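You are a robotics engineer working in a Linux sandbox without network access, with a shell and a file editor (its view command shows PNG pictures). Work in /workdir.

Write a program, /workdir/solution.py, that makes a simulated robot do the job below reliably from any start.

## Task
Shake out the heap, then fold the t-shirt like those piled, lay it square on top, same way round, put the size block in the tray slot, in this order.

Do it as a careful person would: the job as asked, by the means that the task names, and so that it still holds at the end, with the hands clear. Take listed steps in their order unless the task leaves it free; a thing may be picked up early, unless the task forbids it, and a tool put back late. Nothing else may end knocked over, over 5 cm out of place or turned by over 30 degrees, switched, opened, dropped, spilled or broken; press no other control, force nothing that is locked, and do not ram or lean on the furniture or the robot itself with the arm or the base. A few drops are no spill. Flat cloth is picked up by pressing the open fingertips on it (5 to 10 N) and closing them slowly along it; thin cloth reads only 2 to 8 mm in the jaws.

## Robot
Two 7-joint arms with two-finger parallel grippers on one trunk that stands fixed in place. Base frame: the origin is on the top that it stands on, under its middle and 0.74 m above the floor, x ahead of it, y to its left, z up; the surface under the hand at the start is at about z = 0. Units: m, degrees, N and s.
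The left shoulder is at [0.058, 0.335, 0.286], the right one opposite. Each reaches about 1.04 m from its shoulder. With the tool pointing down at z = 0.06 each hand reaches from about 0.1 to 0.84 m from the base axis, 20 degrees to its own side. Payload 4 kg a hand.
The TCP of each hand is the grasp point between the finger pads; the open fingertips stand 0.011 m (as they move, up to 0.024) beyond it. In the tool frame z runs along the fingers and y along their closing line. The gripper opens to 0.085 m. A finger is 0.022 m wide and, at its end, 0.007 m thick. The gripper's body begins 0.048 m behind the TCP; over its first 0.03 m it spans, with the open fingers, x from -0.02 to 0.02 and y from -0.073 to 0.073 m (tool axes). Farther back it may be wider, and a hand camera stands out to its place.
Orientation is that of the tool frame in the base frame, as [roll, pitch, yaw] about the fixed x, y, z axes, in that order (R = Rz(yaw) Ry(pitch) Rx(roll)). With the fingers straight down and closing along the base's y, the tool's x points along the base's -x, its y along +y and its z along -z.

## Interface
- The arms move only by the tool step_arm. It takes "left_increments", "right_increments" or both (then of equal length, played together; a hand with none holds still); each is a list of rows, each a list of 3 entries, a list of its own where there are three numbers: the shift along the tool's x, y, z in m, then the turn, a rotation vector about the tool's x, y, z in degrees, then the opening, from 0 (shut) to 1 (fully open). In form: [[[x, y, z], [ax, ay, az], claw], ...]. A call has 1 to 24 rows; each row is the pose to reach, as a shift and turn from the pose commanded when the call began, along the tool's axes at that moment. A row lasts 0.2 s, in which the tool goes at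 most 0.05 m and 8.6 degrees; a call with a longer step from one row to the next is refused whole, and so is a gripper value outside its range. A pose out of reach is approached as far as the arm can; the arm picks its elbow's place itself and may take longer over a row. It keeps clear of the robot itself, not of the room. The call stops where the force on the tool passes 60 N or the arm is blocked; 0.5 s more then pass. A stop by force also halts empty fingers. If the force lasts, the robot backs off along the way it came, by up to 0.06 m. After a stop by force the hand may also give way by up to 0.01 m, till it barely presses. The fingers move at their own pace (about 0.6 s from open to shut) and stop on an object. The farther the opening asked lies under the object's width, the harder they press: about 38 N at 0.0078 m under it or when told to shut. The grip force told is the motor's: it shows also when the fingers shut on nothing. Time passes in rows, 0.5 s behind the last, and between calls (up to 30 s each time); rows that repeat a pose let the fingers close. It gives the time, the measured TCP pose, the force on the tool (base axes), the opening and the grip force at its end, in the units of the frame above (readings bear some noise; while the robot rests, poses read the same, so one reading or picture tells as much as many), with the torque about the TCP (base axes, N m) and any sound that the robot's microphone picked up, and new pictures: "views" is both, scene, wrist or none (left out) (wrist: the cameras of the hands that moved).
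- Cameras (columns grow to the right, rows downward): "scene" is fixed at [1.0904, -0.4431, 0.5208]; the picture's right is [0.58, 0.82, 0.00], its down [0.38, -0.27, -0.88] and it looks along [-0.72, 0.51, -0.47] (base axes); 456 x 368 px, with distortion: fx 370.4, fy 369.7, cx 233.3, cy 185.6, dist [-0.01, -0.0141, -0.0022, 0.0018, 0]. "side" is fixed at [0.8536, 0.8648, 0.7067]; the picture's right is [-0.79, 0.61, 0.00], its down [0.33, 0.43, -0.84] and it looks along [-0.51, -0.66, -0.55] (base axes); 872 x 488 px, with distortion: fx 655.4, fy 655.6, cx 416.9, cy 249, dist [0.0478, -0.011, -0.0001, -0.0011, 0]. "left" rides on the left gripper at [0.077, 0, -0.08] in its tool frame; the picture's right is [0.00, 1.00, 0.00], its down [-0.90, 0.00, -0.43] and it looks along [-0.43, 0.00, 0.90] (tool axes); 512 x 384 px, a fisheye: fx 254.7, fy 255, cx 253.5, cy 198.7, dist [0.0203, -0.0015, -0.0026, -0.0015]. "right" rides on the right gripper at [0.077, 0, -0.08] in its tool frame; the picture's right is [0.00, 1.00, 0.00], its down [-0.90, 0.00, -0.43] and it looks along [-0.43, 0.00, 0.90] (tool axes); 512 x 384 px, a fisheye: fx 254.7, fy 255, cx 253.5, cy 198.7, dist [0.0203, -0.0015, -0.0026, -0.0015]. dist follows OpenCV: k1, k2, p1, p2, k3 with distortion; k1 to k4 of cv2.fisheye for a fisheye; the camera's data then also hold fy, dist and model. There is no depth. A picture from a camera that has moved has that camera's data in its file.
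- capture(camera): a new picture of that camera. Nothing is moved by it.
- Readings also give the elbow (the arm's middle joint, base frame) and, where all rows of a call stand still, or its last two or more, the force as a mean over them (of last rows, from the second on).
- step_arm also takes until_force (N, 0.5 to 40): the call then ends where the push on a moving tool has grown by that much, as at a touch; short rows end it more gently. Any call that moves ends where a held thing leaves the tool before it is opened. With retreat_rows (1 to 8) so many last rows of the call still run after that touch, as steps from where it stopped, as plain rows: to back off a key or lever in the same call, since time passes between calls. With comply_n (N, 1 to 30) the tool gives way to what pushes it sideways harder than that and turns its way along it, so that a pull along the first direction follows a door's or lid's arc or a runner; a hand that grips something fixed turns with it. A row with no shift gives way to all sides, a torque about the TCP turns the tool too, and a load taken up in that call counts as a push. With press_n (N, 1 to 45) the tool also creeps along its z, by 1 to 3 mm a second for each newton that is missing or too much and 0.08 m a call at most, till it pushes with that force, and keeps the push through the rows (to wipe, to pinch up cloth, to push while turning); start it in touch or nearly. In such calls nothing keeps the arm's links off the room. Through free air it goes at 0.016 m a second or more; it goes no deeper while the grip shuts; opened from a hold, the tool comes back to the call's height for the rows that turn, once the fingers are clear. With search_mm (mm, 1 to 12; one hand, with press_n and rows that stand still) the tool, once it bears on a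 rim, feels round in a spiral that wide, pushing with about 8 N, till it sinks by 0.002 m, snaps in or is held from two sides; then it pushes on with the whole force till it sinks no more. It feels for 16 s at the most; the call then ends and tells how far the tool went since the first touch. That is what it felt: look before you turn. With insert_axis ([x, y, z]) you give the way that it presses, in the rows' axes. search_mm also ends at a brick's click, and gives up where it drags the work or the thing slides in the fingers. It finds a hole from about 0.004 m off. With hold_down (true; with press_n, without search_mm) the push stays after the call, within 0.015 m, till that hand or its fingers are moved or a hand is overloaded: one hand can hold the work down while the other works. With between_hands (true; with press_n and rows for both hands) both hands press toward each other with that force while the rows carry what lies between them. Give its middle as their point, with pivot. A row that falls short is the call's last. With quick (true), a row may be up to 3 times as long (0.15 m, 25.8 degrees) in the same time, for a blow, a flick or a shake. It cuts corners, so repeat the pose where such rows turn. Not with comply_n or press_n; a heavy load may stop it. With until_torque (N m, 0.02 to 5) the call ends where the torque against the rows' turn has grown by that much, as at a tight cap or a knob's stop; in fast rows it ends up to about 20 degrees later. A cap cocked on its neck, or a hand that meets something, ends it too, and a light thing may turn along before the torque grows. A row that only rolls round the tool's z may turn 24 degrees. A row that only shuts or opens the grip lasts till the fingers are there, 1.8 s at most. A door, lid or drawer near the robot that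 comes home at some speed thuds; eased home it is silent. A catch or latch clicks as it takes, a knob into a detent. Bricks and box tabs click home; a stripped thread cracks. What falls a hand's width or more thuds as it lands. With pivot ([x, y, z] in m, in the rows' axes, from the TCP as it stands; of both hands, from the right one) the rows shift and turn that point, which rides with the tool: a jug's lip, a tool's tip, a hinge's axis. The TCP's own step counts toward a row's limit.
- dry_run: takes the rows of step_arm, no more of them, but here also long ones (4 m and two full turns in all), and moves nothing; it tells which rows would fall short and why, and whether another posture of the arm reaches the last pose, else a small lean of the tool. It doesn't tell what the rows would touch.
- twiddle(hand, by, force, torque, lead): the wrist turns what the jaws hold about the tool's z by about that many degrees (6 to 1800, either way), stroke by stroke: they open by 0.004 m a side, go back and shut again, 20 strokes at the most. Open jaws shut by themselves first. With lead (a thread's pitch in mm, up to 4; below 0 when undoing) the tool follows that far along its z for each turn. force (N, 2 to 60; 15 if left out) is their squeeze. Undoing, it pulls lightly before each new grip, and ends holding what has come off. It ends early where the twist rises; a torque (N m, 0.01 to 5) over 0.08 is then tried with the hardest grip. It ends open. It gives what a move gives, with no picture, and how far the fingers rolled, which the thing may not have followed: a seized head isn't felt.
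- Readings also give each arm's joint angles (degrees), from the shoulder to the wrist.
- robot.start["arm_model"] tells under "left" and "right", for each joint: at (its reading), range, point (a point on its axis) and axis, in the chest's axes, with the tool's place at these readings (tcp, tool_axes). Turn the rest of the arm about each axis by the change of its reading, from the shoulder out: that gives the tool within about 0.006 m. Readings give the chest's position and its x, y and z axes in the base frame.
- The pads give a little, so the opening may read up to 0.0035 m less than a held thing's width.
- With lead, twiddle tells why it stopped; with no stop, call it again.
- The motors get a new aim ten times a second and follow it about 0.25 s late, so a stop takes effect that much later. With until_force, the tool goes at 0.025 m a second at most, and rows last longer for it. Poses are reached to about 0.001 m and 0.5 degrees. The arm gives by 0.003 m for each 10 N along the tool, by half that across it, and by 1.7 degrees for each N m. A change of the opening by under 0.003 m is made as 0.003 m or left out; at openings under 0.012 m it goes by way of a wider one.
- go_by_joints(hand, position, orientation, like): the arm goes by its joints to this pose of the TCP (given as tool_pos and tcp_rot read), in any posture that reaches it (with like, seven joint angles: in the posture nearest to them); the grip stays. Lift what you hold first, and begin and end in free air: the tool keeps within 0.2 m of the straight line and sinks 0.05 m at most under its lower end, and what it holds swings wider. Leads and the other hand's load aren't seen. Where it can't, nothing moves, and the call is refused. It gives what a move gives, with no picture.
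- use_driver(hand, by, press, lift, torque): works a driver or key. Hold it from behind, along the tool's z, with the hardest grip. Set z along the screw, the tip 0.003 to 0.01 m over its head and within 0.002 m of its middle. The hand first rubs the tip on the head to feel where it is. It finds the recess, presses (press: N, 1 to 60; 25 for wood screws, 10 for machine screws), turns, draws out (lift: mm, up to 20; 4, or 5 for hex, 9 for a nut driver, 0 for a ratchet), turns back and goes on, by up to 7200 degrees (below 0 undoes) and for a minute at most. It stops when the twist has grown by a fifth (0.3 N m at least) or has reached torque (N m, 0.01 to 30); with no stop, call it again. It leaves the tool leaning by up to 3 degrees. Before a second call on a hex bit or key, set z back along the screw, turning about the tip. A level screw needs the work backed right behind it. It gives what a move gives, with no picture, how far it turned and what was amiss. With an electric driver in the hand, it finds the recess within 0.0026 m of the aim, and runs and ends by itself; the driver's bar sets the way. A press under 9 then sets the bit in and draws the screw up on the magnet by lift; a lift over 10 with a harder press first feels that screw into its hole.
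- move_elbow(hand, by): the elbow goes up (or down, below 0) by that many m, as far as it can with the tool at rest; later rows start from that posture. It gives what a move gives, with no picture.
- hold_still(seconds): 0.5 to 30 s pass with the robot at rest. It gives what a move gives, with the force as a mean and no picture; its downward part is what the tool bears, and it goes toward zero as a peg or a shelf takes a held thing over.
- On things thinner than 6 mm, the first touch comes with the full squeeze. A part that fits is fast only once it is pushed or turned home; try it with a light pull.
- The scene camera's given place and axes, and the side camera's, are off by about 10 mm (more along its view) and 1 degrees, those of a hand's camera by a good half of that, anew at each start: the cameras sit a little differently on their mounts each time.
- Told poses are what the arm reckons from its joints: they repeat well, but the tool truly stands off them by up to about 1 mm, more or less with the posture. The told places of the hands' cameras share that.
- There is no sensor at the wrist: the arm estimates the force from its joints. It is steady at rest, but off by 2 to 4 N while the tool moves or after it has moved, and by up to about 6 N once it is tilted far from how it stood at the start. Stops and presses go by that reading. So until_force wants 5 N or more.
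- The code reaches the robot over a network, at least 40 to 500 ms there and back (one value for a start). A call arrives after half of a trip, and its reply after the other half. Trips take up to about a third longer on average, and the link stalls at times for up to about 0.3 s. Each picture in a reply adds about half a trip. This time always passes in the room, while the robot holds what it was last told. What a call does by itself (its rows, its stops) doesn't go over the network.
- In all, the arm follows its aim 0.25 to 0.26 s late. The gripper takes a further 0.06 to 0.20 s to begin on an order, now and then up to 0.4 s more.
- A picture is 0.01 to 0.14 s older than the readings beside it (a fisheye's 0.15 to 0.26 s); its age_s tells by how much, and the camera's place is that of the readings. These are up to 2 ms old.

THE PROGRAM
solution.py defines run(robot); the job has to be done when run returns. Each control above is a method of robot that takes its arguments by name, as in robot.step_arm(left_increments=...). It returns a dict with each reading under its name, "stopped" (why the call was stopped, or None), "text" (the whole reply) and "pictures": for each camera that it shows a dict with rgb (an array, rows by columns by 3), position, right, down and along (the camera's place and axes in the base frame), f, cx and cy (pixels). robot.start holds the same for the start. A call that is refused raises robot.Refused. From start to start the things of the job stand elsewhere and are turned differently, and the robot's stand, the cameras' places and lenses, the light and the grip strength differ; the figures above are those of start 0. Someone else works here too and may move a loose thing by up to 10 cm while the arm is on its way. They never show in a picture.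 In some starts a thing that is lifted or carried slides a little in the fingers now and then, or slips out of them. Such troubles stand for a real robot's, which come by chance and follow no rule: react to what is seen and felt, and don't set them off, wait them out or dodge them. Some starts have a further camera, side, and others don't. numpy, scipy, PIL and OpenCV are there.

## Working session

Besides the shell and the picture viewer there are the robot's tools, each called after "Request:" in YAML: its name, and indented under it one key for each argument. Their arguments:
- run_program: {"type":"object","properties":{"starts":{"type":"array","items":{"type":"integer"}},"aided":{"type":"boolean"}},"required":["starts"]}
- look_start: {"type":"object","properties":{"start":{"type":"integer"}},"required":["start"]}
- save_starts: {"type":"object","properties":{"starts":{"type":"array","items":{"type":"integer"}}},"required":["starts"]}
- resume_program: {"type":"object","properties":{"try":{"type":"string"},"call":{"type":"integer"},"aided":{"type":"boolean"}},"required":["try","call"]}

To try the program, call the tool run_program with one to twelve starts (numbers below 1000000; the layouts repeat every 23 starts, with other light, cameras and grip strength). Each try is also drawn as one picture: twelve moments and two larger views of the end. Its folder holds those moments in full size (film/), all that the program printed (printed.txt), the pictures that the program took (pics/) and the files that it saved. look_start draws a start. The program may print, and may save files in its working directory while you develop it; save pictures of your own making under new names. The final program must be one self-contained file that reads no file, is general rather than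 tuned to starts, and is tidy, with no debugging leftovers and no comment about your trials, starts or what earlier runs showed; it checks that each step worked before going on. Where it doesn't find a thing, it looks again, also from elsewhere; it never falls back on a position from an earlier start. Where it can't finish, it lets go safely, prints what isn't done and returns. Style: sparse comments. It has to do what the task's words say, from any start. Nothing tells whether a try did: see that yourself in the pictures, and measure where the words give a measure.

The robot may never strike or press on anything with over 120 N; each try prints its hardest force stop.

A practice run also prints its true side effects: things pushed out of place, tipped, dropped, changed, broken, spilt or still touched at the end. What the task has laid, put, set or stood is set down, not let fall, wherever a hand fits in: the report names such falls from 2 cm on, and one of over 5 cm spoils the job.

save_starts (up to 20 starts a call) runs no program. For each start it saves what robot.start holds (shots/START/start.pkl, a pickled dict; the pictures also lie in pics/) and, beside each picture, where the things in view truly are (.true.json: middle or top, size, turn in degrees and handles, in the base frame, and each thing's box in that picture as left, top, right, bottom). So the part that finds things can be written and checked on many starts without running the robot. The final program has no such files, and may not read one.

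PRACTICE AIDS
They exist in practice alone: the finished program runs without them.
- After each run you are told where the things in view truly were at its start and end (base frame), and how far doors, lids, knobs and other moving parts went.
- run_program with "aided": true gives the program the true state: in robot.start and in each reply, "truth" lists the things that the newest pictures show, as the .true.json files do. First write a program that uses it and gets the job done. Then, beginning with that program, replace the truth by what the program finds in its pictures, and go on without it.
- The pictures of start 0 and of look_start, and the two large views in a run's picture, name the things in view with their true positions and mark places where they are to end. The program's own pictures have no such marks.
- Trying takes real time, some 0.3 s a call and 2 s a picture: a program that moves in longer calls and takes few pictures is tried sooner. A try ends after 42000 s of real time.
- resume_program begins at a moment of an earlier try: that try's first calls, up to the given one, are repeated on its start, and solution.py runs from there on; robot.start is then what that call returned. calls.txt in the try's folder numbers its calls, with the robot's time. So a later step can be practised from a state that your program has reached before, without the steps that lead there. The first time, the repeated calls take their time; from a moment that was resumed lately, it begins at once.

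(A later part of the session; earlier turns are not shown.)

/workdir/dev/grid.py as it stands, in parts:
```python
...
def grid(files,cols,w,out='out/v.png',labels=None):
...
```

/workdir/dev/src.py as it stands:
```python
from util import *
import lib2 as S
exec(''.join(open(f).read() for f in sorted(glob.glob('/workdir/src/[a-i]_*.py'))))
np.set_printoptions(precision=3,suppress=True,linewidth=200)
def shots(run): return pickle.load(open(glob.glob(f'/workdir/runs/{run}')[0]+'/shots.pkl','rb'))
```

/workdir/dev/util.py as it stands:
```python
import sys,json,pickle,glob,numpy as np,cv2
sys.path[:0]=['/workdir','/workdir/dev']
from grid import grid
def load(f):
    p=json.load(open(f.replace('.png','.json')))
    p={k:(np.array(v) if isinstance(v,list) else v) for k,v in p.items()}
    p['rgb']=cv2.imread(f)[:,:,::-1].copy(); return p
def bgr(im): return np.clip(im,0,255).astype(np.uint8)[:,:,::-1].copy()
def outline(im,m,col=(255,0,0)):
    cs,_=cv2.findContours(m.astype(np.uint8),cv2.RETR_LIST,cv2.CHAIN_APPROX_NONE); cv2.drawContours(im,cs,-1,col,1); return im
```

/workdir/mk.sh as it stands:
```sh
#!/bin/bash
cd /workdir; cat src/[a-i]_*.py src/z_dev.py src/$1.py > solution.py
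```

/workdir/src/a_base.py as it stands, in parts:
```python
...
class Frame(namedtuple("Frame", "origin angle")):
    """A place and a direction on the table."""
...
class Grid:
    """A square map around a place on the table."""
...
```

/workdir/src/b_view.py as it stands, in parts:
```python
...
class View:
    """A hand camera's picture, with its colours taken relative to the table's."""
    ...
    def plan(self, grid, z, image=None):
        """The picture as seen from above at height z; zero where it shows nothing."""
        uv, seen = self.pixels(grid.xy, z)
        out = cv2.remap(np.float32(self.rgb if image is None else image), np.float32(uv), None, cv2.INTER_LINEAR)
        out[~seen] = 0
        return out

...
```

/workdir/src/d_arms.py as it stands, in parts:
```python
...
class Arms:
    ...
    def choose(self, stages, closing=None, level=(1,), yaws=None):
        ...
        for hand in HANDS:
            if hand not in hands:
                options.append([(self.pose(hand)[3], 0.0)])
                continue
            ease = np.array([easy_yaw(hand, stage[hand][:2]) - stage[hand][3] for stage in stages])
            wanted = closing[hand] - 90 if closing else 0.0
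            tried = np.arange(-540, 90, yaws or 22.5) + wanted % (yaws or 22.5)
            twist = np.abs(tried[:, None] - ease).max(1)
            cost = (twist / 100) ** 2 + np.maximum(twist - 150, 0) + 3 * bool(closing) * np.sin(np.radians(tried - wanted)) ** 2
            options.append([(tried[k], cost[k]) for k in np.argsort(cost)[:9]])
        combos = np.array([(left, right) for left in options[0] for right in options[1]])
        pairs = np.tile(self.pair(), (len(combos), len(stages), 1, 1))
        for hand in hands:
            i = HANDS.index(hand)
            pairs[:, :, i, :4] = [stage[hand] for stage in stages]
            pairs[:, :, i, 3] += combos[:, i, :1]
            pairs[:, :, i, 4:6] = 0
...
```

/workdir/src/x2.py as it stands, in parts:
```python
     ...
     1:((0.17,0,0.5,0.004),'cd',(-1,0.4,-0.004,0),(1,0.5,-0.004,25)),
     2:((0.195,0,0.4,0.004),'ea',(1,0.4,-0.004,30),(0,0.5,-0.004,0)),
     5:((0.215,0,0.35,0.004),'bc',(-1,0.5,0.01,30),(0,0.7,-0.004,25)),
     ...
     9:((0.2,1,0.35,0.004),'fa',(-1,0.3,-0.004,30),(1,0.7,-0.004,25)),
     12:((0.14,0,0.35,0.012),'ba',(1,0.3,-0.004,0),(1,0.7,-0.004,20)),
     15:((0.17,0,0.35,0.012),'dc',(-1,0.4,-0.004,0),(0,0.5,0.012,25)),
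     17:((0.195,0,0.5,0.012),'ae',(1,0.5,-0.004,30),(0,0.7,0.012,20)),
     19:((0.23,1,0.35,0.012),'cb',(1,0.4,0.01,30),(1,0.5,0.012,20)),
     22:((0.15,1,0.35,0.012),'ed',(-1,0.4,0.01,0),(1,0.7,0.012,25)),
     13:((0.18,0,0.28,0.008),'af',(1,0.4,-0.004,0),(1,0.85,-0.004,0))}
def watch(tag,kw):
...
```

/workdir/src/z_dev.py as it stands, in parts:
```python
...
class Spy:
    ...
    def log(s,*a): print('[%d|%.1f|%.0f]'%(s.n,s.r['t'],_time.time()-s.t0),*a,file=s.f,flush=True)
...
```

```bash
cd /workdir; python dev/dry.py 0:1 5:21 12 15 17:20 19 13 2:22  | grep -v neck; grep -v -e capture -e watch /tmp/dry/log.txt | sed 's/ F .*//' | cut -c1-110 | tr '\n' '|' | sed 's/|\[/\n[/g; s/  */ /g' | cut -c1-190
```

```text
done
0 robot s 122 cpu 4 0(0) 0(0) 1(0) 3(0,0) 0(0,2) 1(0,0) 6(0,21) 5(9,12)
done
5 robot s 123 cpu 4 0(0) 0(0) 1(0) 1(0,0) 0(0,0) 1(0,0) 4(10,17) 2(4,6)
done
12 robot s 121 cpu 3 0(0) 0(0) 0(0) 1(0,0) 0(0,0) 1(0,0) 2(4,6) 7(6,4)
done
15 robot s 123 cpu 4 0(0) 0(0) 1(0) 0(0,0) 0(0,0) 1(0,0) 3(3,8) 3(6,3)
done
17 robot s 123 cpu 4 0(0) 0(0) 1(0) 0(0,0) 0(0,1) 0(0,0) 4(2,17) 2(4,6)
REACH left [0.259 0.166 0.051] 0.239
REACH left [0.259 0.166 0.051] 0.239
REACH left [0.259 0.166 0.051] 0.239
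done
19 robot s 123 cpu 4 0(0) 0(0) 1(0) 2(0,0) 0(0,0) 1(0,0) 4(6,13) 4(2,9)
done
13 robot s 130 cpu 4 0(0) 0(0) 1(0) 1(0,0) 0(0,0) 0(1) 0(0) 2(4,6) 3(4,6)
REACH left [0.242 0.275 0.054] 0.242
REACH left [0.239 0.274 0.053] 0.212
REACH left [0.235 0.273 0.051] 0.187
REACH left [0.237 0.273 0.052] 0.21
REACH left [0.24  0.273 0.052] 0.234
REACH left [0.24  0.273 0.052] 0.234
REACH left [0.237 0.273 0.052] 0.21
REACH left [0.235 0.273 0.051] 0.187
REACH left [0.237 0.273 0.052] 0.21
REACH left [0.24  0.273 0.052] 0.234
REACH left [0.24  0.273 0.052] 0.234
REACH left [0.237 0.273 0.052] 0.21
REACH left [0.235 0.273 0.051] 0.187
REACH left [0.237 0.272 0.052] 0.21
REACH left [0.238 0.272 0.052] 0.233
done
2 robot s 129 cpu 3 0(0) 0(0) 0(0) 3(0,0) 3(0,6) 0(0,0) 5(0,24) 3(4,6)
[1|0.0|0] go_by_joints unwind<survey (0) | l [0.5, 0.42, 0.4, -180.0, 0.0, -0.0, 1.0]
[2|0.0|0] go_by_joints unwind<survey (0) | r [0.5, -0.3, 0.4, -180.0, 0.0, -0.0, 1.0]
[2|0.0|0] tray Frame(origin=array([ 0.501, -0.108]), angle=np.float64(2.8942512736523063)) pile Frame(origin=a
[3|1.4|0] look<see (3) {'quick': True} | l [0.317, 0.444, 0.376, -156.038, 0.0, -0.0, 1.0]| r [0.36, -0.42, 0.36, -190.0, -0.0, -0.0, 1.0]
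[5|2.6|0] grab<go (2) {'quick': True} | l [0.33, 0.45, 0.17, -157.5, 0.0, -0.0, 0.8]
[6|4.2|0] grab<go (4) | l [0.33, 0.45, 0.076, -157.5, 0.0, -0.0, 0.0]
[7|6.0|0] trail<go (5) {'quick': True} | l [0.4, 0.215, 0.356, -157.5, 0.0, -0.0, 0.0]| r [0.36, -0.42, 0.36, -190.0, -0.0, -0.0, 1.0]
[8|9.8|0] trail<go (15) | l [0.4, 0.545, 0.046, -157.5, 0.0, -0.0, 0.0]| r [0.387, 0.178, 0.344, -122.763, 2.165, 3.364, 1.0]
[10|11.2|0] pinch<take (3) {'quick': True} | r [0.427, 0.222, 0.12, -75.384, 0.0, 0.0, 0.5]
[11|12.6|0] pinch<take (3) | r [0.427, 0.222, 0.009, -75.384, 0.0, 0.0, 0.5]
[12|15.0|0] pinch<take (8) {'press_n': 7} | r [0.427, 0.222, 0.009, -75.384, 0.0, 0.0, 0.0]
[14|16.8|0] release<go (5) | l [0.4, 0.545, 0.135, -157.5, 0.0, -0.0, 0.7]
[15|18.8|0] trail<open_up (6) {'quick': True} | l [0.36, 0.68, 0.36, -150.0, 0.0, -0.0, 1.0]| r [0.4, 0.495, 0.476, -75.384, 22.796, 52.071, 0.0]
[16|22.6|0] trail<open_up (15) | l [0.393, 0.453, 0.346, -159.644, 0.0, -0.0, 1.0]| r [0.4, 0.045, 0.046, -75.384, 0.0, -0.0, 0.0]
[18|24.2|0] pinch<take (4) {'quick': True} | l [0.42, 0.451, 0.12, -93.689, 0.0, -0.0, 0.5]
[19|25.6|1] pinch<take (3) | l [0.42, 0.451, 0.009, -93.689, -0.0, 0.0, 0.5]
[20|28.0|1] pinch<take (8) {'press_n': 7} | l [0.42, 0.451, 0.009, -93.689, 0.0, -0.0, 0.0]
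[22|29.2|1] shake_and_lay<open_up (2) {'quick': True} | l [0.42, 0.451, 0.12, -93.689, 0.0, -0.0, 0.0]| r [0.4, 0.045, 0.12, -75.384, 0.0, 0.0, 0.0]
[23|30.6|1] carry<shake_and_lay (3) {'quick': True} | l [0.42, 0.525, 0.35, -90.802, 0.0, -0.0, 0.0]| r [0.42, 0.104, 0.35, -72.497, 0.0, 0.0, 0.0]
[25|33.8|1] carry<shake_and_lay (12) {'quick': True} | l [0.22, 0.505, 0.35, -90.802, 0.0, -0.0, 0.0]| r [0.22, 0.084, 0.35, -72.497, 0.0, 0.0, 0.0]
[27|37.0|1] carry<shake_and_lay (12) | l [0.62, 0.505, 0.018, -90.802, 0.0, -0.0, 0.0]| r [0.62, 0.084, 0.018, -72.497, 0.0, 0.0, 0.0]
[29|39.0|1] release<shake_and_lay (6) | l [0.635, 0.505, 0.135, -90.802, 0.0, -0.0, 0.4]| r [0.635, 0.084, 0.135, -72.497, 1.602, 1.154, 0.4]
[30|41.4|1] look<see (8) {'quick': True} | l [0.476, 0.267, 0.376, -188.615, -0.0, -0.0, 1.0]| r [0.36, -0.42, 0.36, -190.0, -0.0, -0.0, 1.0]
[32|43.0|1] look<go (4) {'quick': True} | l [0.403, 0.224, 0.156, -197.171, -0.0, -0.0, 1.0]| r [0.36, -0.42, 0.36, -190.0, -0.0, -0.0, 1.0]
[34|45.0|2] pinch<take (6) {'quick': True} | l [0.375, 0.405, 0.12, -180.46, -0.0, -0.0, 0.4]| r [0.592, 0.069, 0.12, -113.622, 0.0, -0.0, 0.4]
[35|46.4|2] pinch<take (3) | l [0.375, 0.405, 0.008, -180.46, -0.0, -0.0, 0.4]| r [0.592, 0.069, 0.008, -113.622, 0.0, -0.0, 0.4]
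[36|48.8|2] pinch<take (8) {'press_n': 7} | l [0.375, 0.388, 0.008, -180.46, -0.0, -0.0, 0.0]| r [0.577, 0.076, 0.008, -113.622, 0.0, -0.0, 0.0]
[40|50.0|2] shake_and_lay<lay_flat (2) {'quick': True} | l [0.375, 0.388, 0.12, -180.46, -0.0, -0.0, 0.0]| r [0.577, 0.076, 0.12, -113.622, 0.0, -0.0, 0.0]
[41|51.6|2] carry<shake_and_lay (4) {'quick': True} | l [0.361, 0.495, 0.382, -195.402, -0.0, -0.0, 0.0]| r [0.479, 0.134, 0.382, -128.563, 5.062, 5.896, 0.0]
[43|55.0|2] carry<shake_and_lay (13) {'quick': True} | l [0.134, 0.373, 0.382, -195.402, -13.28, -6.254, 0.0]| r [0.251, 0.012, 0.382, -128.563, 0.0, -0.0, 0.0]
[45|58.2|2] carry<shake_and_lay (12) | l [0.506, 0.494, 0.018, -195.402, -0.0, -0.0, 0.0]| r [0.624, 0.134, 0.018, -128.563, 1.594, 1.311, 0.0]
[47|60.2|2] release<shake_and_lay (6) | l [0.521, 0.499, 0.135, -195.402, -0.0, -0.0, 0.4]| r [0.637, 0.137, 0.135, -128.563, 5.897, 4.811, 0.4]
[48|62.6|2] look<see (8) {'quick': True} | l [0.416, 0.272, 0.376, -189.211, -0.0, -0.0, 1.0]| r [0.36, -0.42, 0.36, -190.0, -0.0, -0.0, 1.0]
[49|62.6|2] TRUTH flat {'centre': [0.262, 0.543, 0.034], 'corners': [[0.274, 0.647, 0.002], [0.167, 0.491, 0.0
[50|64.2|2] look<flat (4) {'quick': True} | l [0.558, 0.326, 0.156, -180.442, -0.0, -0.0, 1.0]| r [0.36, -0.42, 0.36, -190.0, -0.0, -0.0, 1.0]
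[51|64.2|2] neck Frame(origin=array([0.63 , 0.335]), angle=np.float64(18.03826031178163)) 0.001210836202004887
[52|66.6|2] pinch<take (8) {'quick': True} | l [0.46, 0.522, 0.12, -161.962, 1.26, 0.123, 0.45]| r [0.208, 0.338, 0.12, -161.962, -10.707, -0.178, 0.45]
[53|68.0|2] pinch<take (3) | l [0.46, 0.522, 0.008, -161.962, 0.377, 0.12, 0.45]| r [0.205, 0.337, 0.009, -161.962, -7.482, -1.996, 0.45]
[54|70.4|2] pinch<take (8) {'press_n': 7} | l [0.466, 0.503, 0.008, -161.962, 0.377, 0.12, 0.0]| r [0.211, 0.319, 0.009, -161.962, -7.482, -1.996, 0.0]
[58|73.0|2] turn_over<fold_side (9) | l [0.539, 0.279, 0.018, -161.962, -10.838, 33.28, 0.0]| r [0.224, 0.278, 0.018, -161.962, -10.838, 33.28, 0.0]
[62|75.0|2] release<turn_over (6) | l [0.553, 0.236, 0.135, -161.962, -10.838, 33.28, 0.45]| r [0.238, 0.234, 0.135, -161.962, -10.838, 33.28, 0.45]
[63|77.4|2] look<see (8) {'quick': True} | l [0.408, 0.274, 0.316, -189.194, -0.0, -0.0, 1.0]| r [0.36, -0.42, 0.36, -190.0, -0.0, -0.0, 1.0]
[64|77.4|2] TRUTH side e {'centre': [0.262, 0.543, 0.034], 'corners': [[0.274, 0.647, 0.002], [0.167, 0.491, 0
[64|77.4|2] neck Frame(origin=array([0.631, 0.333]), angle=np.float64(17.934187969261806)) 0.00194839399813658
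[65|79.6|2] pinch<take (7) {'quick': True} | l [0.602, 0.086, 0.12, -162.066, 0.0, -0.0, 0.5]| r [0.298, 0.08, 0.12, -72.066, 0.0, 0.0, 0.5]
[66|81.0|2] pinch<take (3) | l [0.602, 0.086, 0.008, -162.066, 0.0, -0.0, 0.5]| r [0.298, 0.08, 0.008, -72.066, 0.0, 0.0, 0.5]
[67|83.4|2] pinch<take (8) {'press_n': 7} | l [0.596, 0.106, 0.008, -162.066, 0.0, -0.0, 0.0]| r [0.319, 0.087, 0.008, -72.066, 0.0, 0.0, 0.0]
[71|85.8|2] turn_over<fold_side (8) | l [0.526, 0.32, 0.018, -162.066, 0.0, -0.0, 0.0]| r [0.291, 0.173, 0.018, -72.066, 0.0, 0.0, 0.0]
[75|87.8|2] release<turn_over (6) | l [0.52, 0.339, 0.135, -162.066, 0.0, -0.0, 0.5]| r [0.285, 0.192, 0.135, -72.066, 0.0, 0.0, 0.5]
[76|90.2|2] look<see (8) {'quick': True} | l [0.409, 0.272, 0.316, -189.439, -0.0, -0.0, 1.0]| r [0.36, -0.42, 0.36, -190.0, -0.0, -0.0, 1.0]
[77|90.2|2] TRUTH side a {'centre': [0.262, 0.543, 0.034], 'corners': [[0.274, 0.647, 0.002], [0.167, 0.491, 0
[77|90.2|2] strip (Frame(origin=array([0.436, 0.272]), angle=np.float64(17.978418350219727)), array([0.435, 0.
[78|92.4|3] pinch<take (7) {'quick': True} | l [0.597, 0.387, 0.12, -94.522, 0.001, 0.014, 0.4]| r [0.637, 0.248, 0.12, -94.522, 3.762, 25.573, 0.4]
[79|93.8|3] pinch<take (3) | l [0.597, 0.387, 0.012, -94.522, 0.001, 0.014, 0.4]| r [0.638, 0.258, 0.016, -94.522, 3.413, 25.191, 0.4]
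[80|96.2|3] pinch<take (8) {'press_n': 7} | l [0.581, 0.388, 0.012, -94.522, 0.001, 0.014, 0.0]| r [0.621, 0.259, 0.016, -94.522, 3.413, 25.191, 0.0]
[84|101.8|3] turn_over<fold_half (24) | l [0.241, 0.278, 0.033, -94.522, -11.236, 2.102, 0.0]| r [0.281, 0.153, 0.033, -94.522, -7.582, 11.261, 0.0]
[88|103.4|3] turn_over<fold_half (4) | l [0.239, 0.278, 0.028, -94.522, 8.516, 11.357, 0.0]| r [0.28, 0.152, 0.028, -94.522, 9.1, 9.382, 0.0]
[92|109.0|3] release<turn_over (24) | l [0.213, 0.262, 0.135, -94.522, 0.206, 9.575, 0.4]| r [0.254, 0.138, 0.135, -94.522, -1.654, 16.321, 0.4]
[93|111.2|3] look<see (7) {'quick': True} | l [0.297, 0.246, 0.256, -199.47, -0.0, -0.0, 1.0]| r [0.36, -0.42, 0.36, -190.0, -0.0, -0.0, 1.0]
[94|111.2|3] TRUTH half {'centre': [0.262, 0.543, 0.034], 'corners': [[0.274, 0.647, 0.002], [0.167, 0.491, 0.
[94|111.2|3] package Frame(origin=array([0.325, 0.236]), angle=np.float64(18.103759765625)) [0.227 0.189]
[95|113.4|3] pinch<take (7) {'quick': True} | l [0.386, 0.332, 0.12, -229.396, -2.454, 2.865, 0.5]| r [0.431, 0.198, 0.12, -251.896, -1.995, 6.181, 0.5]
[96|114.8|3] pinch<take (3) | l [0.385, 0.333, 0.021, -229.396, -2.454, 2.865, 0.5]| r [0.43, 0.2, 0.021, -251.896, -1.995, 6.181, 0.5]
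[97|117.2|3] pinch<take (8) {'press_n': 7} | l [0.369, 0.319, 0.021, -229.396, -2.454, 2.865, 0.0]| r [0.409, 0.194, 0.021, -251.896, -1.995, 6.181, 0.0]
[101|119.4|3] carry<stack (7) | l [0.249, 0.28, 0.256, -229.396, -1.626, -1.917, 0.0]| r [0.289, 0.155, 0.256, -251.896, 1.312, 2.076, 0.0]
[104|122.0|3] carry<stack (9) | l [0.343, -0.052, 0.256, -242.729, -2.185, -1.453, 0.0]| r [0.354, -0.183, 0.256, -265.229, 1.524, 1.679, 0.0]
[107|124.6|3] carry<stack (9) | l [0.538, -0.036, 0.068, -242.748, -2.196, -1.451, 0.0]| r [0.549, -0.167, 0.068, -265.248, 1.532, 1.68, 0.0]
[110|126.4|3] release<stack (5) | l [0.539, -0.035, 0.135, -242.748, -2.196, -1.451, 0.5]| r [0.547, -0.169, 0.135, -265.248, 1.532, 1.68, 0.5]
[111|128.8|3] look<go (8) {'quick': True} | l [0.36, 0.68, 0.36, -150.0, 0.0, -0.0, 1.0]| r [0.455, -0.119, 0.296, -151.848, 0.0, -0.0, 1.0]
[113|128.8|3] TRUTH stacked {'centre': [0.262, 0.543, 0.034], 'corners': [[0.274, 0.647, 0.002], [0.167, 0.491|
```

```bash
cd /workdir; sed -i 's/+ 3 \* bool(closing)/+ 10 * bool(closing)/' src/d_arms.py
python - <<'E'
p='/workdir/src/x2.py'; s=open(p).read()
s=s.replace("'ea',(1,0.4,-0.004,30)","'ea',(1,0.4,-0.004,0)").replace("'ae',(1,0.5,-0.004,30)","'ae',(1,0.5,-0.004,0)").replace("'cb',(1,0.4,0.01,30)","'cb',(1,0.4,0.01,0)")
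s=s.replace("'ba',(1,0.3,-0.004,0)","'ba',(1,0.3,-0.004,25)").replace("'af',(1,0.4,-0.004,0)","'af',(1,0.4,-0.004,25)")
open(p,'w').write(s)
E
./mk.sh x2; python dev/dry.py 0:1 1 2:22 5:21 7 9 12 13 15 17:20 19 22 | grep -v -e neck -e done
```

```text
0 robot s 122 cpu 2 0(0) 0(0) 1(0) 3(0,0) 0(0,2) 1(0,0) 8(0,21) 6(9,12)
1 robot s 122 cpu 2 0(0) 0(0) 1(0) 3(0,0) 1(1,4) 0(0,0) 7(12,16) 7(0,21)
2 robot s 122 cpu 2 0(0) 0(0) 0(0) 3(0,0) 3(0,6) 0(0,0) 6(0,24) 4(4,6)
5 robot s 123 cpu 3 0(0) 0(0) 1(0) 1(0,0) 0(0,0) 1(0,0) 4(10,17) 3(4,6)
7 robot s 119 cpu 2 0(0) 0(0) 0(0) 1(0,0) 1(0,0) 0(0,0) 3(4,6) 6(5,5)
9 robot s 133 cpu 3 0(0) 0(0) 0(0) 2(0,0) 0(0) 2(18) 1(0,0) 6(5,14) 9(0,35)
12 robot s 121 cpu 2 0(0) 0(0) 0(0) 1(0,0) 0(0,0) 1(0,0) 3(4,6) 8(6,4)
13 robot s 130 cpu 2 0(0) 0(0) 1(0) 1(0,0) 0(0,0) 0(1) 0(0) 3(4,6) 4(4,6)
15 robot s 124 cpu 2 0(0) 0(0) 1(0) 0(0,0) 0(0,0) 1(0,0) 3(4,8) 3(6,4)
17 robot s 121 cpu 2 0(0) 0(0) 1(0) 0(0,0) 0(0,1) 0(0,0) 7(0,24) 4(4,6)
19 robot s 123 cpu 2 0(0) 0(0) 1(0) 2(0,0) 0(0,0) 1(0,0) 6(0,20) 5(2,10)
22 robot s 123 cpu 2 0(0) 0(0) 0(0) 5(0,0) 3(0,6) 0(0,0) 7(19,19) 7(0,23)
```

Request:
run_program:
  starts: [0,1,2,5,7,9,12,13,15,17,19,22]
  aided: true

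```text
start 0: the program ran to its end; ended at 165 s after 86 calls; force stops 0; side effects: club tee is still touched; picture: runs/010_start0/film.png
truly, at the start (base frame, m): orange club t-shirt middle [0.277, 0.545, 0.034], its own corners (two of the hem, then the upper outer ends) [[0.254, 0.48, 0.002], [0.273, 0.532, 0.001], [0.375, 0.54, 0.001], [0.18, 0.517, 0.005]], the middle of its top edge [0.313, 0.63, 0.002], 21% lying open; size block middle [0.3, -0.134, 0.011], turned -12.0 degrees; tray slot top [0.703, -0.209, 0.004], turned 89.0 degrees; folded orange club t-shirt middle [0.54, -0.203, 0.035], turned 90.0 degrees; folded orange club t-shirt middle [0.546, -0.208, 0.014], turned 87.0 degrees; shirt tray middle [0.569, -0.206, 0.007], turned 89.0 degrees
truly, at the end (base frame, m): orange club t-shirt middle [0.497, 0.152, 0.009], its own corners (two of the hem, then the upper outer ends) [[0.367, -0.043, 0.002], [0.292, 0.165, 0.015], [0.539, 0.19, 0.007], [0.568, 0.056, 0.018]], the middle of its top edge [0.562, 0.203, 0.006], 61% lying open; size block middle [0.3, -0.134, 0.011], turned -12.0 degrees; tray slot top [0.703, -0.209, 0.004], turned 89.0 degrees; folded orange club t-shirt middle [0.54, -0.203, 0.035], turned 90.0 degrees; folded orange club t-shirt middle [0.546, -0.208, 0.014], turned 87.0 degrees; shirt tray middle [0.569, -0.206, 0.007], turned 89.0 degrees; green cloth middle [0.277, -0.35, 0.021], its own corners [[0.242, -0.266, 0.023], [0.369, -0.306, 0.003], [0.309, -0.326, 0.043], [0.184, -0.337, 0.001]], 30% lying open; tool caddy middle [0.385, -0.005, -0.37], turned 90.0 degrees
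EXC

start 1: the program ran to its end; ended at 186 s after 83 calls; force stops 0; side effects: none; picture: runs/010_start1/film.png
truly, at the start (base frame, m): orange club t-shirt middle [0.186, 0.61, 0.034], its own corners (two of the hem, then the upper outer ends) [[0.182, 0.541, 0.002], [0.186, 0.596, 0.001], [0.281, 0.632, 0.001], [0.101, 0.555, 0.005]], the middle of its top edge [0.197, 0.701, 0.002], 21% lying open; size block middle [0.302, -0.176, 0.011], turned 18.0 degrees; tray slot top [0.678, -0.126, 0.004], turned 100.0 degrees; folded orange club t-shirt middle [0.517, -0.151, 0.035], turned 101.0 degrees; folded orange club t-shirt middle [0.524, -0.155, 0.014], turned 99.0 degrees
truly, at the end (base frame, m): orange club t-shirt middle [0.467, 0.247, 0.007], its own corners (two of the hem, then the upper outer ends) [[0.319, 0.03, 0.002], [0.225, 0.325, 0.01], [0.484, 0.451, 0.001], [0.618, 0.095, 0.008]], the middle of its top edge [0.534, 0.269, 0.006], 79% lying open; size block middle [0.302, -0.176, 0.011], turned 18.0 degrees; tray slot top [0.678, -0.126, 0.004], turned 100.0 degrees; folded orange club t-shirt middle [0.517, -0.151, 0.035], turned 101.0 degrees; folded orange club t-shirt middle [0.524, -0.155, 0.014], turned 99.0 degrees; shirt tray middle [0.547, -0.149, 0.007], turned 100.0 degrees; green cloth middle [0.277, -0.35, 0.021], its own corners [[0.242, -0.266, 0.023], [0.369, -0.306, 0.003], [0.309, -0.326, 0.043], [0.184, -0.337, 0.001]], 30% lying open
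the pinch caught no cloth
the pinch caught no cloth
EXC

start 2: the program ran to its end; ended at 168 s after 83 calls; force stops 0; side effects: none; picture: runs/010_start2/film.png
truly, at the start (base frame, m): orange club t-shirt middle [0.262, 0.543, 0.034], its own corners (two of the hem, then the upper outer ends) [[0.27, 0.474, 0.002], [0.264, 0.53, 0.001], [0.352, 0.582, 0.001], [0.188, 0.475, 0.005]], the middle of its top edge [0.257, 0.635, 0.002], 20% lying open; size block middle [0.325, -0.16, 0.011], turned 84.0 degrees; tray slot top [0.685, -0.224, 0.004], turned 83.0 degrees; folded orange club t-shirt middle [0.523, -0.201, 0.035], turned 84.0 degrees; folded orange club t-shirt middle [0.529, -0.207, 0.014], turned 82.0 degrees; shirt tray middle [0.553, -0.208, 0.007], turned 83.0 degrees
truly, at the end (base frame, m): orange club t-shirt middle [0.5, 0.173, 0.006], its own corners (two of the hem, then the upper outer ends) [[0.356, -0.042, 0.002], [0.251, 0.259, 0.002], [0.511, 0.407, 0.002], [0.656, -0.009, 0.016]], the middle of its top edge [0.532, 0.187, 0.022], 78% lying open; size block middle [0.325, -0.16, 0.011], turned 84.0 degrees; tray slot top [0.685, -0.224, 0.004], turned 83.0 degrees; folded orange club t-shirt middle [0.523, -0.201, 0.035], turned 84.0 degrees; folded orange club t-shirt middle [0.529, -0.207, 0.014], turned 82.0 degrees; shirt tray middle [0.553, -0.208, 0.007], turned 83.0 degrees; green cloth middle [0.277, -0.35, 0.021], its own corners [[0.242, -0.266, 0.023], [0.369, -0.306, 0.003], [0.309, -0.326, 0.043], [0.184, -0.337, 0.001]], 30% lying open
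the pinch caught no cloth
the pinch caught no cloth
EXC

start 5: the program ran to its end; ended at 185 s after 88 calls; force stops 0; side effects: club tee is still touched; picture: runs/010_start5/film.png
truly, at the start (base frame, m): orange club t-shirt middle [0.203, 0.603, 0.034], its own corners (two of the hem, then the upper outer ends) [[0.19, 0.535, 0.002], [0.201, 0.59, 0.001], [0.301, 0.613, 0.001], [0.111, 0.56, 0.005]], the middle of its top edge [0.226, 0.692, 0.002], 21% lying open; size block middle [0.332, -0.14, 0.011], turned -91.0 degrees; tray slot top [0.687, -0.132, 0.004], turned 94.0 degrees; folded orange club t-shirt middle [0.524, -0.14, 0.035], turned 95.0 degrees; folded orange club t-shirt middle [0.53, -0.145, 0.014], turned 92.0 degrees; shirt tray middle [0.554, -0.141, 0.007], turned 94.0 degrees
truly, at the end (base frame, m): orange club t-shirt middle [0.431, 0.226, 0.01], its own corners (two of the hem, then the upper outer ends) [[0.326, 0.015, 0.007], [0.229, 0.3, 0.01], [0.431, 0.458, 0.015], [0.521, 0.05, 0.01]], the middle of its top edge [0.45, 0.232, 0.008], 62% lying open; size block middle [0.332, -0.14, 0.011], turned -91.0 degrees; tray slot top [0.687, -0.132, 0.004], turned 94.0 degrees; beeswax block middle [0.369, 0.207, -0.368], turned 90.0 degrees
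EXC

start 7: the program ran to its end; ended at 163 s after 83 calls; force stops 0; side effects: none; picture: runs/010_start7/film.png
truly, at the start (base frame, m): orange club t-shirt middle [0.241, 0.311, 0.034], its own corners (two of the hem, then the upper outer ends) [[0.245, 0.242, 0.002], [0.243, 0.298, 0.001], [0.334, 0.344, 0.001], [0.163, 0.248, 0.005]], the middle of its top edge [0.242, 0.403, 0.002], 21% lying open; size block middle [0.247, -0.489, 0.011], turned 22.0 degrees; tray slot top [0.615, -0.452, 0.004], turned 92.0 degrees; green cloth middle [0.227, -0.65, 0.021], its own corners [[0.192, -0.566, 0.023], [0.319, -0.606, 0.003], [0.259, -0.626, 0.043], [0.134, -0.637, 0.001]], 30% lying open; folded orange club t-shirt middle [0.452, -0.456, 0.035], turned 94.0 degrees; folded orange club t-shirt middle [0.458, -0.461, 0.014], turned 91.0 degrees; shirt tray middle [0.482, -0.458, 0.007], turned 92.0 degrees
truly, at the end (base frame, m): orange club t-shirt middle [0.447, 0.055, 0.005], its own corners (two of the hem, then the upper outer ends) [[0.291, -0.15, 0.012], [0.209, 0.136, 0.004], [0.479, 0.305, 0.019], [0.605, -0.139, 0.019]], the middle of its top edge [0.504, 0.07, 0.006], 82% lying open; size block middle [0.247, -0.489, 0.011], turned 22.0 degrees; tray slot top [0.615, -0.452, 0.004], turned 92.0 degrees; folded orange club t-shirt middle [0.452, -0.456, 0.035], turned 94.0 degrees; folded orange club t-shirt middle [0.458, -0.461, 0.014], turned 91.0 degrees
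the pinch caught no cloth
the pinch caught no cloth
EXC

start 9: the program ran to its end; ended at 142 s after 81 calls; force stops 0; side effects: club tee is still touched; picture: runs/010_start9/film.png
truly, at the start (base frame, m): orange club t-shirt middle [0.56, 0.573, 0.034], its own corners (two of the hem, then the upper outer ends) [[0.519, 0.517, 0.002], [0.553, 0.561, 0.001], [0.653, 0.539, 0.001], [0.459, 0.574, 0.005]], the middle of its top edge [0.619, 0.643, 0.002], 21% lying open; size block middle [0.087, -0.055, 0.011], turned 45.0 degrees; tray slot top [0.371, -0.261, 0.004], turned 50.0 degrees; folded orange club t-shirt middle [0.247, -0.154, 0.035], turned 52.0 degrees; folded orange club t-shirt middle [0.249, -0.163, 0.014], turned 49.0 degrees; shirt tray middle [0.268, -0.176, 0.007], turned 50.0 degrees
truly, at the end (base frame, m): orange club t-shirt middle [0.459, 0.196, 0.009], its own corners (two of the hem, then the upper outer ends) [[0.329, -0.007, 0.002], [0.275, 0.293, 0.002], [0.543, 0.441, 0.006], [0.5, -0.013, 0.018]], the middle of its top edge [0.522, 0.215, 0.006], 67% lying open; size block middle [0.087, -0.055, 0.011], turned 45.0 degrees; tray slot top [0.371, -0.261, 0.004], turned 50.0 degrees
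EXC

start 12: the program ran to its end; ended at 186 s after 83 calls; force stops 0; side effects: none; picture: runs/010_start12/film.png
truly, at the start (base frame, m): orange club t-shirt middle [0.305, 0.288, 0.034], its own corners (two of the hem, then the upper outer ends) [[0.305, 0.218, 0.002], [0.306, 0.274, 0.001], [0.398, 0.316, 0.001], [0.223, 0.227, 0.005]], the middle of its top edge [0.309, 0.379, 0.002], 21% lying open; size block middle [0.317, -0.425, 0.011], turned 71.0 degrees; tray slot top [0.685, -0.483, 0.004], turned 92.0 degrees; folded orange club t-shirt middle [0.522, -0.485, 0.035], turned 93.0 degrees; folded orange club t-shirt middle [0.528, -0.49, 0.014], turned 90.0 degrees; shirt tray middle [0.552, -0.487, 0.007], turned 92.0 degrees
truly, at the end (base frame, m): orange club t-shirt middle [0.494, 0.054, 0.006], its own corners (two of the hem, then the upper outer ends) [[0.347, -0.166, 0.002], [0.245, 0.126, 0.012], [0.484, 0.203, 0.015], [0.575, -0.051, 0.009]], the middle of its top edge [0.554, 0.075, 0.006], 77% lying open; size block middle [0.317, -0.425, 0.011], turned 71.0 degrees; tray slot top [0.685, -0.483, 0.004], turned 92.0 degrees; order tray middle [0.41, -0.025, -0.2], turned 90.0 degrees; folded orange club t-shirt middle [0.522, -0.485, 0.035], turned 93.0 degrees
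truly, parts that move: flat brown box right lid wing turns from 90 (shut) to 0 (open) degrees: 0 at the start, 0 to 0 on the way, 0 at the end; flat brown box right side turns from 90 (shut) to 0 (open) degrees: 0 at the start, 0 to 0 on the way, 0 at the end
the pinch caught no cloth
the pinch caught no cloth
EXC

start 13: the program ran to its end; ended at 156 s after 69 calls; force stops 0; side effects: none; picture: runs/010_start13/film.png
truly, at the start (base frame, m): orange club t-shirt middle [0.315, 0.38, 0.034], its own corners (two of the hem, then the upper outer ends) [[0.338, 0.315, 0.002], [0.32, 0.368, 0.001], [0.394, 0.438, 0.001], [0.258, 0.296, 0.005]], the middle of its top edge [0.289, 0.468, 0.002], 21% lying open; size block middle [0.299, -0.366, 0.011], turned 147.0 degrees; tray slot top [0.674, -0.344, 0.004], turned 90.0 degrees; folded orange club t-shirt middle [0.511, -0.342, 0.035], turned 92.0 degrees; folded orange club t-shirt middle [0.517, -0.348, 0.014], turned 89.0 degrees; shirt tray middle [0.541, -0.345, 0.007], turned 90.0 degrees
truly, at the end (base frame, m): orange club t-shirt middle [0.512, 0.052, 0.007], its own corners (two of the hem, then the upper outer ends) [[0.424, 0.088, 0.002], [0.629, 0.307, 0.009], [0.314, 0.164, 0.006], [0.605, -0.199, 0.007]], the middle of its top edge [0.403, -0.076, 0.002], 67% lying open; size block middle [0.299, -0.366, 0.011], turned 147.0 degrees; tray slot top [0.674, -0.344, 0.004], turned 90.0 degrees; folded orange club t-shirt middle [0.511, -0.342, 0.035], turned 92.0 degrees; folded orange club t-shirt middle [0.517, -0.348, 0.014], turned 89.0 degrees; shirt tray middle [0.541, -0.345, 0.007], turned 90.0 degrees
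the pinch caught no cloth
the pinch caught no cloth
EXC

start 15: the program ran to its end; ended at 181 s after 89 calls; force stops 0; side effects: none; picture: runs/010_start15/film.png
truly, at the start (base frame, m): orange club t-shirt middle [0.629, 0.521, 0.034], its own corners (two of the hem, then the upper outer ends) [[0.584, 0.469, 0.002], [0.621, 0.511, 0.001], [0.718, 0.48, 0.001], [0.528, 0.53, 0.005]], the middle of its top edge [0.693, 0.586, 0.002], 21% lying open; size block middle [0.093, -0.069, 0.011], turned -110.0 degrees; tray slot top [0.362, -0.316, 0.004], turned 46.0 degrees; folded orange club t-shirt middle [0.247, -0.199, 0.035], turned 47.0 degrees; folded orange club t-shirt middle [0.248, -0.208, 0.014], turned 44.0 degrees; shirt tray middle [0.267, -0.222, 0.007], turned 46.0 degrees
truly, at the end (base frame, m): orange club t-shirt middle [0.515, 0.207, 0.007], its own corners (two of the hem, then the upper outer ends) [[0.361, 0.002, 0.008], [0.286, 0.293, 0.003], [0.526, 0.411, 0.001], [0.649, 0.022, 0.001]], the middle of its top edge [0.547, 0.209, 0.008], 75% lying open; size block middle [0.093, -0.069, 0.011], turned -110.0 degrees; tray slot top [0.362, -0.316, 0.004], turned 46.0 degrees
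the pinch caught no cloth
the pinch caught no cloth
EXC

start 17: the program ran to its end; ended at 119 s after 61 calls; force stops 0; side effects: none; picture: runs/010_start17/film.png
truly, at the start (base frame, m): orange club t-shirt middle [0.292, 0.557, 0.034], its own corners (two of the hem, then the upper outer ends) [[0.302, 0.489, 0.002], [0.295, 0.544, 0.001], [0.38, 0.599, 0.001], [0.22, 0.486, 0.005]], the middle of its top edge [0.283, 0.648, 0.002], 21% lying open; size block middle [0.3, -0.187, 0.011], turned -56.0 degrees; tray slot top [0.695, -0.196, 0.004], turned 87.0 degrees; folded orange club t-shirt middle [0.532, -0.183, 0.035], turned 88.0 degrees; folded orange club t-shirt middle [0.538, -0.189, 0.014], turned 85.0 degrees
truly, at the end (base frame, m): orange club t-shirt middle [0.517, 0.232, 0.007], its own corners (two of the hem, then the upper outer ends) [[0.414, 0.263, 0.002], [0.618, 0.437, 0.002], [0.327, 0.358, 0.006], [0.605, -0.023, 0.004]], the middle of its top edge [0.406, 0.112, 0.002], 64% lying open; size block middle [0.3, -0.187, 0.011], turned -56.0 degrees; tray slot top [0.695, -0.196, 0.004], turned 87.0 degrees; folded orange club t-shirt middle [0.532, -0.183, 0.035], turned 88.0 degrees; folded orange club t-shirt middle [0.538, -0.189, 0.014], turned 85.0 degrees; shirt tray middle [0.562, -0.188, 0.007], turned 87.0 degrees
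an arm was stopped
the pinch caught no cloth
EXC

start 19: the program ran to its end; ended at 146 s after 76 calls; force stops 0; side effects: none; picture: runs/010_start19/film.png
truly, at the start (base frame, m): orange club t-shirt middle [0.601, 0.476, 0.034], its own corners (two of the hem, then the upper outer ends) [[0.562, 0.419, 0.002], [0.594, 0.465, 0.001], [0.694, 0.446, 0.001], [0.5, 0.474, 0.005]], the middle of its top edge [0.658, 0.548, 0.002], 21% lying open; size block middle [0.116, -0.049, 0.011], turned -173.0 degrees; tray slot top [0.378, -0.313, 0.004], turned 49.0 degrees; folded orange club t-shirt middle [0.257, -0.203, 0.035], turned 50.0 degrees; folded orange club t-shirt middle [0.258, -0.211, 0.014], turned 47.0 degrees; shirt tray middle [0.277, -0.225, 0.007], turned 49.0 degrees
truly, at the end (base frame, m): orange club t-shirt middle [0.399, 0.31, 0.017], its own corners (two of the hem, then the upper outer ends) [[0.463, 0.164, 0.002], [0.395, 0.424, 0.001], [0.314, 0.522, 0.008], [0.453, 0.082, 0.011]], the middle of its top edge [0.316, 0.282, 0.002], 37% lying open; size block middle [0.116, -0.049, 0.011], turned -173.0 degrees; tray slot top [0.378, -0.313, 0.004], turned 49.0 degrees
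the pinch caught no cloth
the shirt slipped from the fingers
EXC

start 22: the program ran to its end; ended at 261 s after 127 calls; force stops 0; side effects: none; picture: runs/010_start22/film.png
truly, at the start (base frame, m): orange club t-shirt middle [0.24, 0.625, 0.034], its own corners (two of the hem, then the upper outer ends) [[0.263, 0.56, 0.002], [0.245, 0.613, 0.001], [0.319, 0.683, 0.001], [0.182, 0.542, 0.005]], the middle of its top edge [0.215, 0.713, 0.002], 21% lying open; size block middle [0.254, -0.059, 0.011], turned -41.0 degrees; tray slot top [0.635, -0.102, 0.004], turned 93.0 degrees; folded orange club t-shirt middle [0.472, -0.106, 0.035], turned 94.0 degrees; folded orange club t-shirt middle [0.478, -0.111, 0.014], turned 91.0 degrees; shirt tray middle [0.502, -0.108, 0.007], turned 93.0 degrees
truly, at the end (base frame, m): orange club t-shirt middle [0.542, -0.089, 0.059], its own corners (two of the hem, then the upper outer ends) [[0.441, -0.17, 0.047], [0.522, -0.145, 0.069], [0.491, -0.085, 0.078], [0.615, -0.075, 0.009]], the middle of its top edge [0.515, -0.004, 0.022], 29% lying open; size block middle [0.254, -0.059, 0.011], turned -41.0 degrees; tray slot top [0.635, -0.102, 0.004], turned 93.0 degrees; folded orange club t-shirt middle [0.472, -0.106, 0.035], turned 94.0 degrees; folded orange club t-shirt middle [0.478, -0.111, 0.014], turned 91.0 degrees; shirt tray middle [0.502, -0.108, 0.007], turned 93.0 degrees; green cloth middle [0.227, -0.3, 0.021], its own corners [[0.192, -0.216, 0.023], [0.319, -0.256, 0.003], [0.259, -0.276, 0.043], [0.134, -0.287, 0.001]], 30% lying open
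done
```

```bash
cd /workdir; cat > dev/lg.py <<'E'
import sys,re
run=sys.argv[1]; lo=int(sys.argv[2]) if len(sys.argv)>2 else 0; hi=int(sys.argv[3]) if len(sys.argv)>3 else 9999
out=[]
for l in open(f'/workdir/runs/{run}/log.txt'):
    l=l.rstrip()
    m=re.match(r'\[(\d+)\|',l)
    if m: n=int(m[1])
    if not lo<=n<=hi or ' watch ' in l or ' capture ' in l or 'TRUTH' in l: continue
    if m: out.append(re.sub(r"np.float64\((-?\d+\.\d)\d*\)",r"\1",l).replace("{'quick': True}",'q').replace("{'press_n': 7}",'P')[:230].strip())
    elif l.startswith('       '):
        v=eval(l[l.index('['):l.index(']')+1]); F=l[l.index('F ')+2:l.index(' w ')].replace(' ',''); w=float(l[l.index(' w ')+3:l.index(' j ')])
        out[-1]+=' |%s %.0f %.0f %.0f y%.0f L%.0f,%.0f F%s w%.1f'%(l.strip()[0],v[0]*1e3,v[1]*1e3,v[2]*1e3,v[3],v[4],v[5],F,w*1e3)+(l[l.index(' j '):].replace(' ','') if '-j' in sys.argv else '')
    elif 'File' not in l and not l.startswith('    '): out.append(l[:200])
print('\n'.join(out))
E
for k in 0 1 2 5 7 9 12 13 15 17 19 22; do echo "== $k"; python dev/lg.py 010_start$k | grep -e ' P ' -e TROUBLE -e stopped -e Trouble -e neck | sed 's/y-[0-9]* //g; s/pinch<take (8) P *//' | cut -c1-150; done
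```

```text
== 0
[28|70.8|2418]  |r 397 219 3 L0,1 F[-0.1,-0.5,8.2] w3.5
[36|90.6|3176]  |l 436 405 2 L0,-0 F[1.1,-0.4,7.3] w2.9
[52|120.3|3741]  |l 359 202 3 L0,0 F[-2.0,2.1,6.3] w3.5 |r 528 -5 3 L1,0 F[0.3,0.0,7.4] w4.8
[67|142.1|4473] neck Frame(origin=array([0.637, 0.193]), angle=15.0) 0.010577510207296985 face up False
[70|148.9|4744]  |l 502 348 3 L0,1 F[-2.4,1.7,6.8] w2.4 |r 297 238 3 L-0,1 F[-1.8,-0.5,6.4] w2.0
[80|157.4|5334] neck Frame(origin=array([0.626, 0.216]), angle=20.5) 0.011113695913839167
[83|163.9|5584]  |l 552 67 3 L0,0 F[-0.5,-0.6,6.4] w0.0 |r 393 -19 3 L0,0 F[-1.5,-1.0,6.5] w0.9
<run_path>.Trouble: the pinch caught no cloth
== 1
== 2
== 5
[30|70.7|2262]  |r 407 287 2 L0,0 F[1.2,1.9,6.6] w2.5
[38|94.8|3211]  |l 401 452 3 L1,-0 F[-0.3,-1.1,7.3] w8.7
[54|127.7|3779]  |l 354 376 2 L-0,0 F[1.1,-0.1,6.7] w2.5 |r 596 43 2 L0,0 F[2.9,-0.1,7.1] w3.6
[69|152.7|4795] neck Frame(origin=array([0.446, 0.058]), angle=283.4) 0.010785398467666237 face up False
[72|162.0|5113]  |l 596 111 4 L2,-1 F[-2.5,0.2,6.6] w6.8 |r 481 449 8 L27,22 F[-1.1,-1.3,7.2] w2.5
[82|173.5|5884] neck Frame(origin=array([0.431, 0.045]), angle=281.7) 0.011570710749064817
[85|183.0|5950]  |l 243 344 2 L-13,5 F[0.2,0.1,9.5] w0.0 |r 232 282 4 y34 L18,14 F[-3.5,-0.8,5.9] w0.0
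<run_path>.Trouble: the pinch caught no cloth
== 7
== 9
[30|59.7|1900]  |r 353 352 3 L-2,6 F[0.3,1.5,7.2] w3.6
[38|76.5|2713]  |l 438 500 3 L0,-0 F[0.4,-1.5,7.6] w2.4
[54|104.7|3288]  |l 350 368 2 L0,-0 F[-2.0,-0.4,8.3] w2.9 |r 579 86 2 L0,-0 F[-2.8,0.0,8.2] w2.9
[69|125.9|3637] neck Frame(origin=array([0.463, 0.031]), angle=280.7) 0.01087342428311155 face up False
[72|130.9|3704]  |l 639 57 4 L1,0 F[1.4,-0.2,6.7] w2.9
[80|142.0|3908]  |l 516 437 2 L-0,0 F[-0.8,1.3,6.6] w0.0
<run_path>.Trouble: the pinch caught no cloth
== 12
== 13
== 15
== 17
== 19
== 22
[30|77.3|2478]  |r 436 326 4 L-6,13 F[-0.2,1.7,6.9] w3.0
[38|101.2|3348]  |l 465 491 3 L0,-0 F[-0.9,1.4,7.0] w6.3
[54|136.4|3917]  |l 367 306 2 L0,-0 F[-3.7,0.0,7.1] w1.9 |r 548 103 2 L0,-0 F[-0.2,-2.1,6.1] w2.2
[69|164.0|5102] neck Frame(origin=array([0.618, 0.34 ]), angle=15.9) 0.004508363901346604 face up False
[72|173.1|5426]  |l 483 466 3 L5,1 F[-1.4,1.7,6.5] w4.8 |r 239 346 4 L-2,2 F[-1.9,0.5,6.1] w4.4
[82|185.2|6062] neck Frame(origin=array([0.605, 0.354]), angle=21.3) 0.009640730833813437
[85|193.2|6126]  |l 571 154 4 L1,-0 F[0.1,-1.4,6.2] w3.7 |r 283 100 3 L0,0 F[0.1,-2.9,8.0] w3.3
[98|214.0|6422]  |l 225 281 6 L-12,13 F[-2.0,0.4,4.4] w1.1 |r 263 156 7 L-4,14 F[-2.2,-2.1,7.6] w4.1
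[111|238.8|6831]  |l 552 377 6 L-1,4 F[0.0,2.8,8.9] w1.9 |r 596 253 12 L4,20 F[0.2,-1.7,0.6] w1.5Traceback (most recent call last):
  File "/workdir/dev/lg.py", line 11, in <module>
    v=eval(l[l.index('['):l.index(']')+1]); F=l[l.index('F ')+2:l.index(' w ')].replace(' ',''); w=float(l[l.index(' w ')+3:l.index(' j ')])
             ~~~~~~~^^^^^
ValueError: substring not found
Traceback (most recent call last):
  File "/workdir/dev/lg.py", line 11, in <module>
    v=eval(l[l.index('['):l.index(']')+1]); F=l[l.index('F ')+2:l.index(' w ')].replace(' ',''); w=float(l[l.index(' w ')+3:l.index(' j ')])
             ~~~~~~~^^^^^
ValueError: substring not found
Traceback (most recent call last):
  File "/workdir/dev/lg.py", line 11, in <module>
    v=eval(l[l.index('['):l.index(']')+1]); F=l[l.index('F ')+2:l.index(' w ')].replace(' ',''); w=float(l[l.index(' w ')+3:l.index(' j ')])
             ~~~~~~~^^^^^
ValueError: substring not found
Traceback (most recent call last):
  File "/workdir/dev/lg.py", line 11, in <module>
    v=eval(l[l.index('['):l.index(']')+1]); F=l[l.index('F ')+2:l.index(' w ')].replace(' ',''); w=float(l[l.index(' w ')+3:l.index(' j ')])
             ~~~~~~~^^^^^
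ValueError: substring not found
Traceback (most recent call last):
  File "/workdir/dev/lg.py", line 11, in <module>
    v=eval(l[l.index('['):l.index(']')+1]); F=l[l.index('F ')+2:l.index(' w ')].replace(' ',''); w=float(l[l.index(' w ')+3:l.index(' j ')])
             ~~~~~~~^^^^^
ValueError: substring not found
Traceback (most recent call last):
  File "/workdir/dev/lg.py", line 11, in <module>
    v=eval(l[l.index('['):l.index(']')+1]); F=l[l.index('F ')+2:l.index(' w ')].replace(' ',''); w=float(l[l.index(' w ')+3:l.index(' j ')])
             ~~~~~~~^^^^^
ValueError: substring not found
Traceback (most recent call last):
  File "/workdir/dev/lg.py", line 11, in <module>
    v=eval(l[l.index('['):l.index(']')+1]); F=l[l.index('F ')+2:l.index(' w ')].replace(' ',''); w=float(l[l.index(' w ')+3:l.index(' j ')])
             ~~~~~~~^^^^^
ValueError: substring not found
Traceback (most recent call last):
  File "/workdir/dev/lg.py", line 11, in <module>
    v=eval(l[l.index('['):l.index(']')+1]); F=l[l.index('F ')+2:l.index(' w ')].replace(' ',''); w=float(l[l.index(' w ')+3:l.index(' j ')])
             ~~~~~~~^^^^^
ValueError: substring not found
```

```bash
cd /workdir; cat > dev/seen.py <<'E'
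from src import *
def maps(run):
    m=pickle.load(open(f'/workdir/runs/{run}/maps.pkl','rb')); return m[0],m[1],Frame(*m[2]),Frame(*m[3]),m[4]
def top(run,s,half=0.36,z=0.006,c=None,step=0.002):
    v=View(s['pic'],maps(run)[4][s['cam']])
    if c is None:
        x=[x for x in s['truth'] if x['name']=='orange club t-shirt']; c=x[0]['centre'][:2] if x else s['pic']['position'][:2]
    return bgr(v.plan(Grid(c,half,step),z,s['pic']['rgb']))[::-1,::-1].copy()
if __name__=='__main__':
    ims=[];lab=[]
    for k in sys.argv[4:]:
        run=f'{sys.argv[1]}_start{k}'
        for i,s in enumerate(shots(run)):
            if s['tag'].startswith('look<see'): ims.append(top(run,s)); lab.append(f"{k} #{i} n{s['n']}")
    grid(ims,int(sys.argv[2]),int(sys.argv[3]),labels=lab)
E
python dev/seen.py 010 9 190 0 1 2 5 7 9 12 13 15 17 19 22
```

```text
(no output)
```

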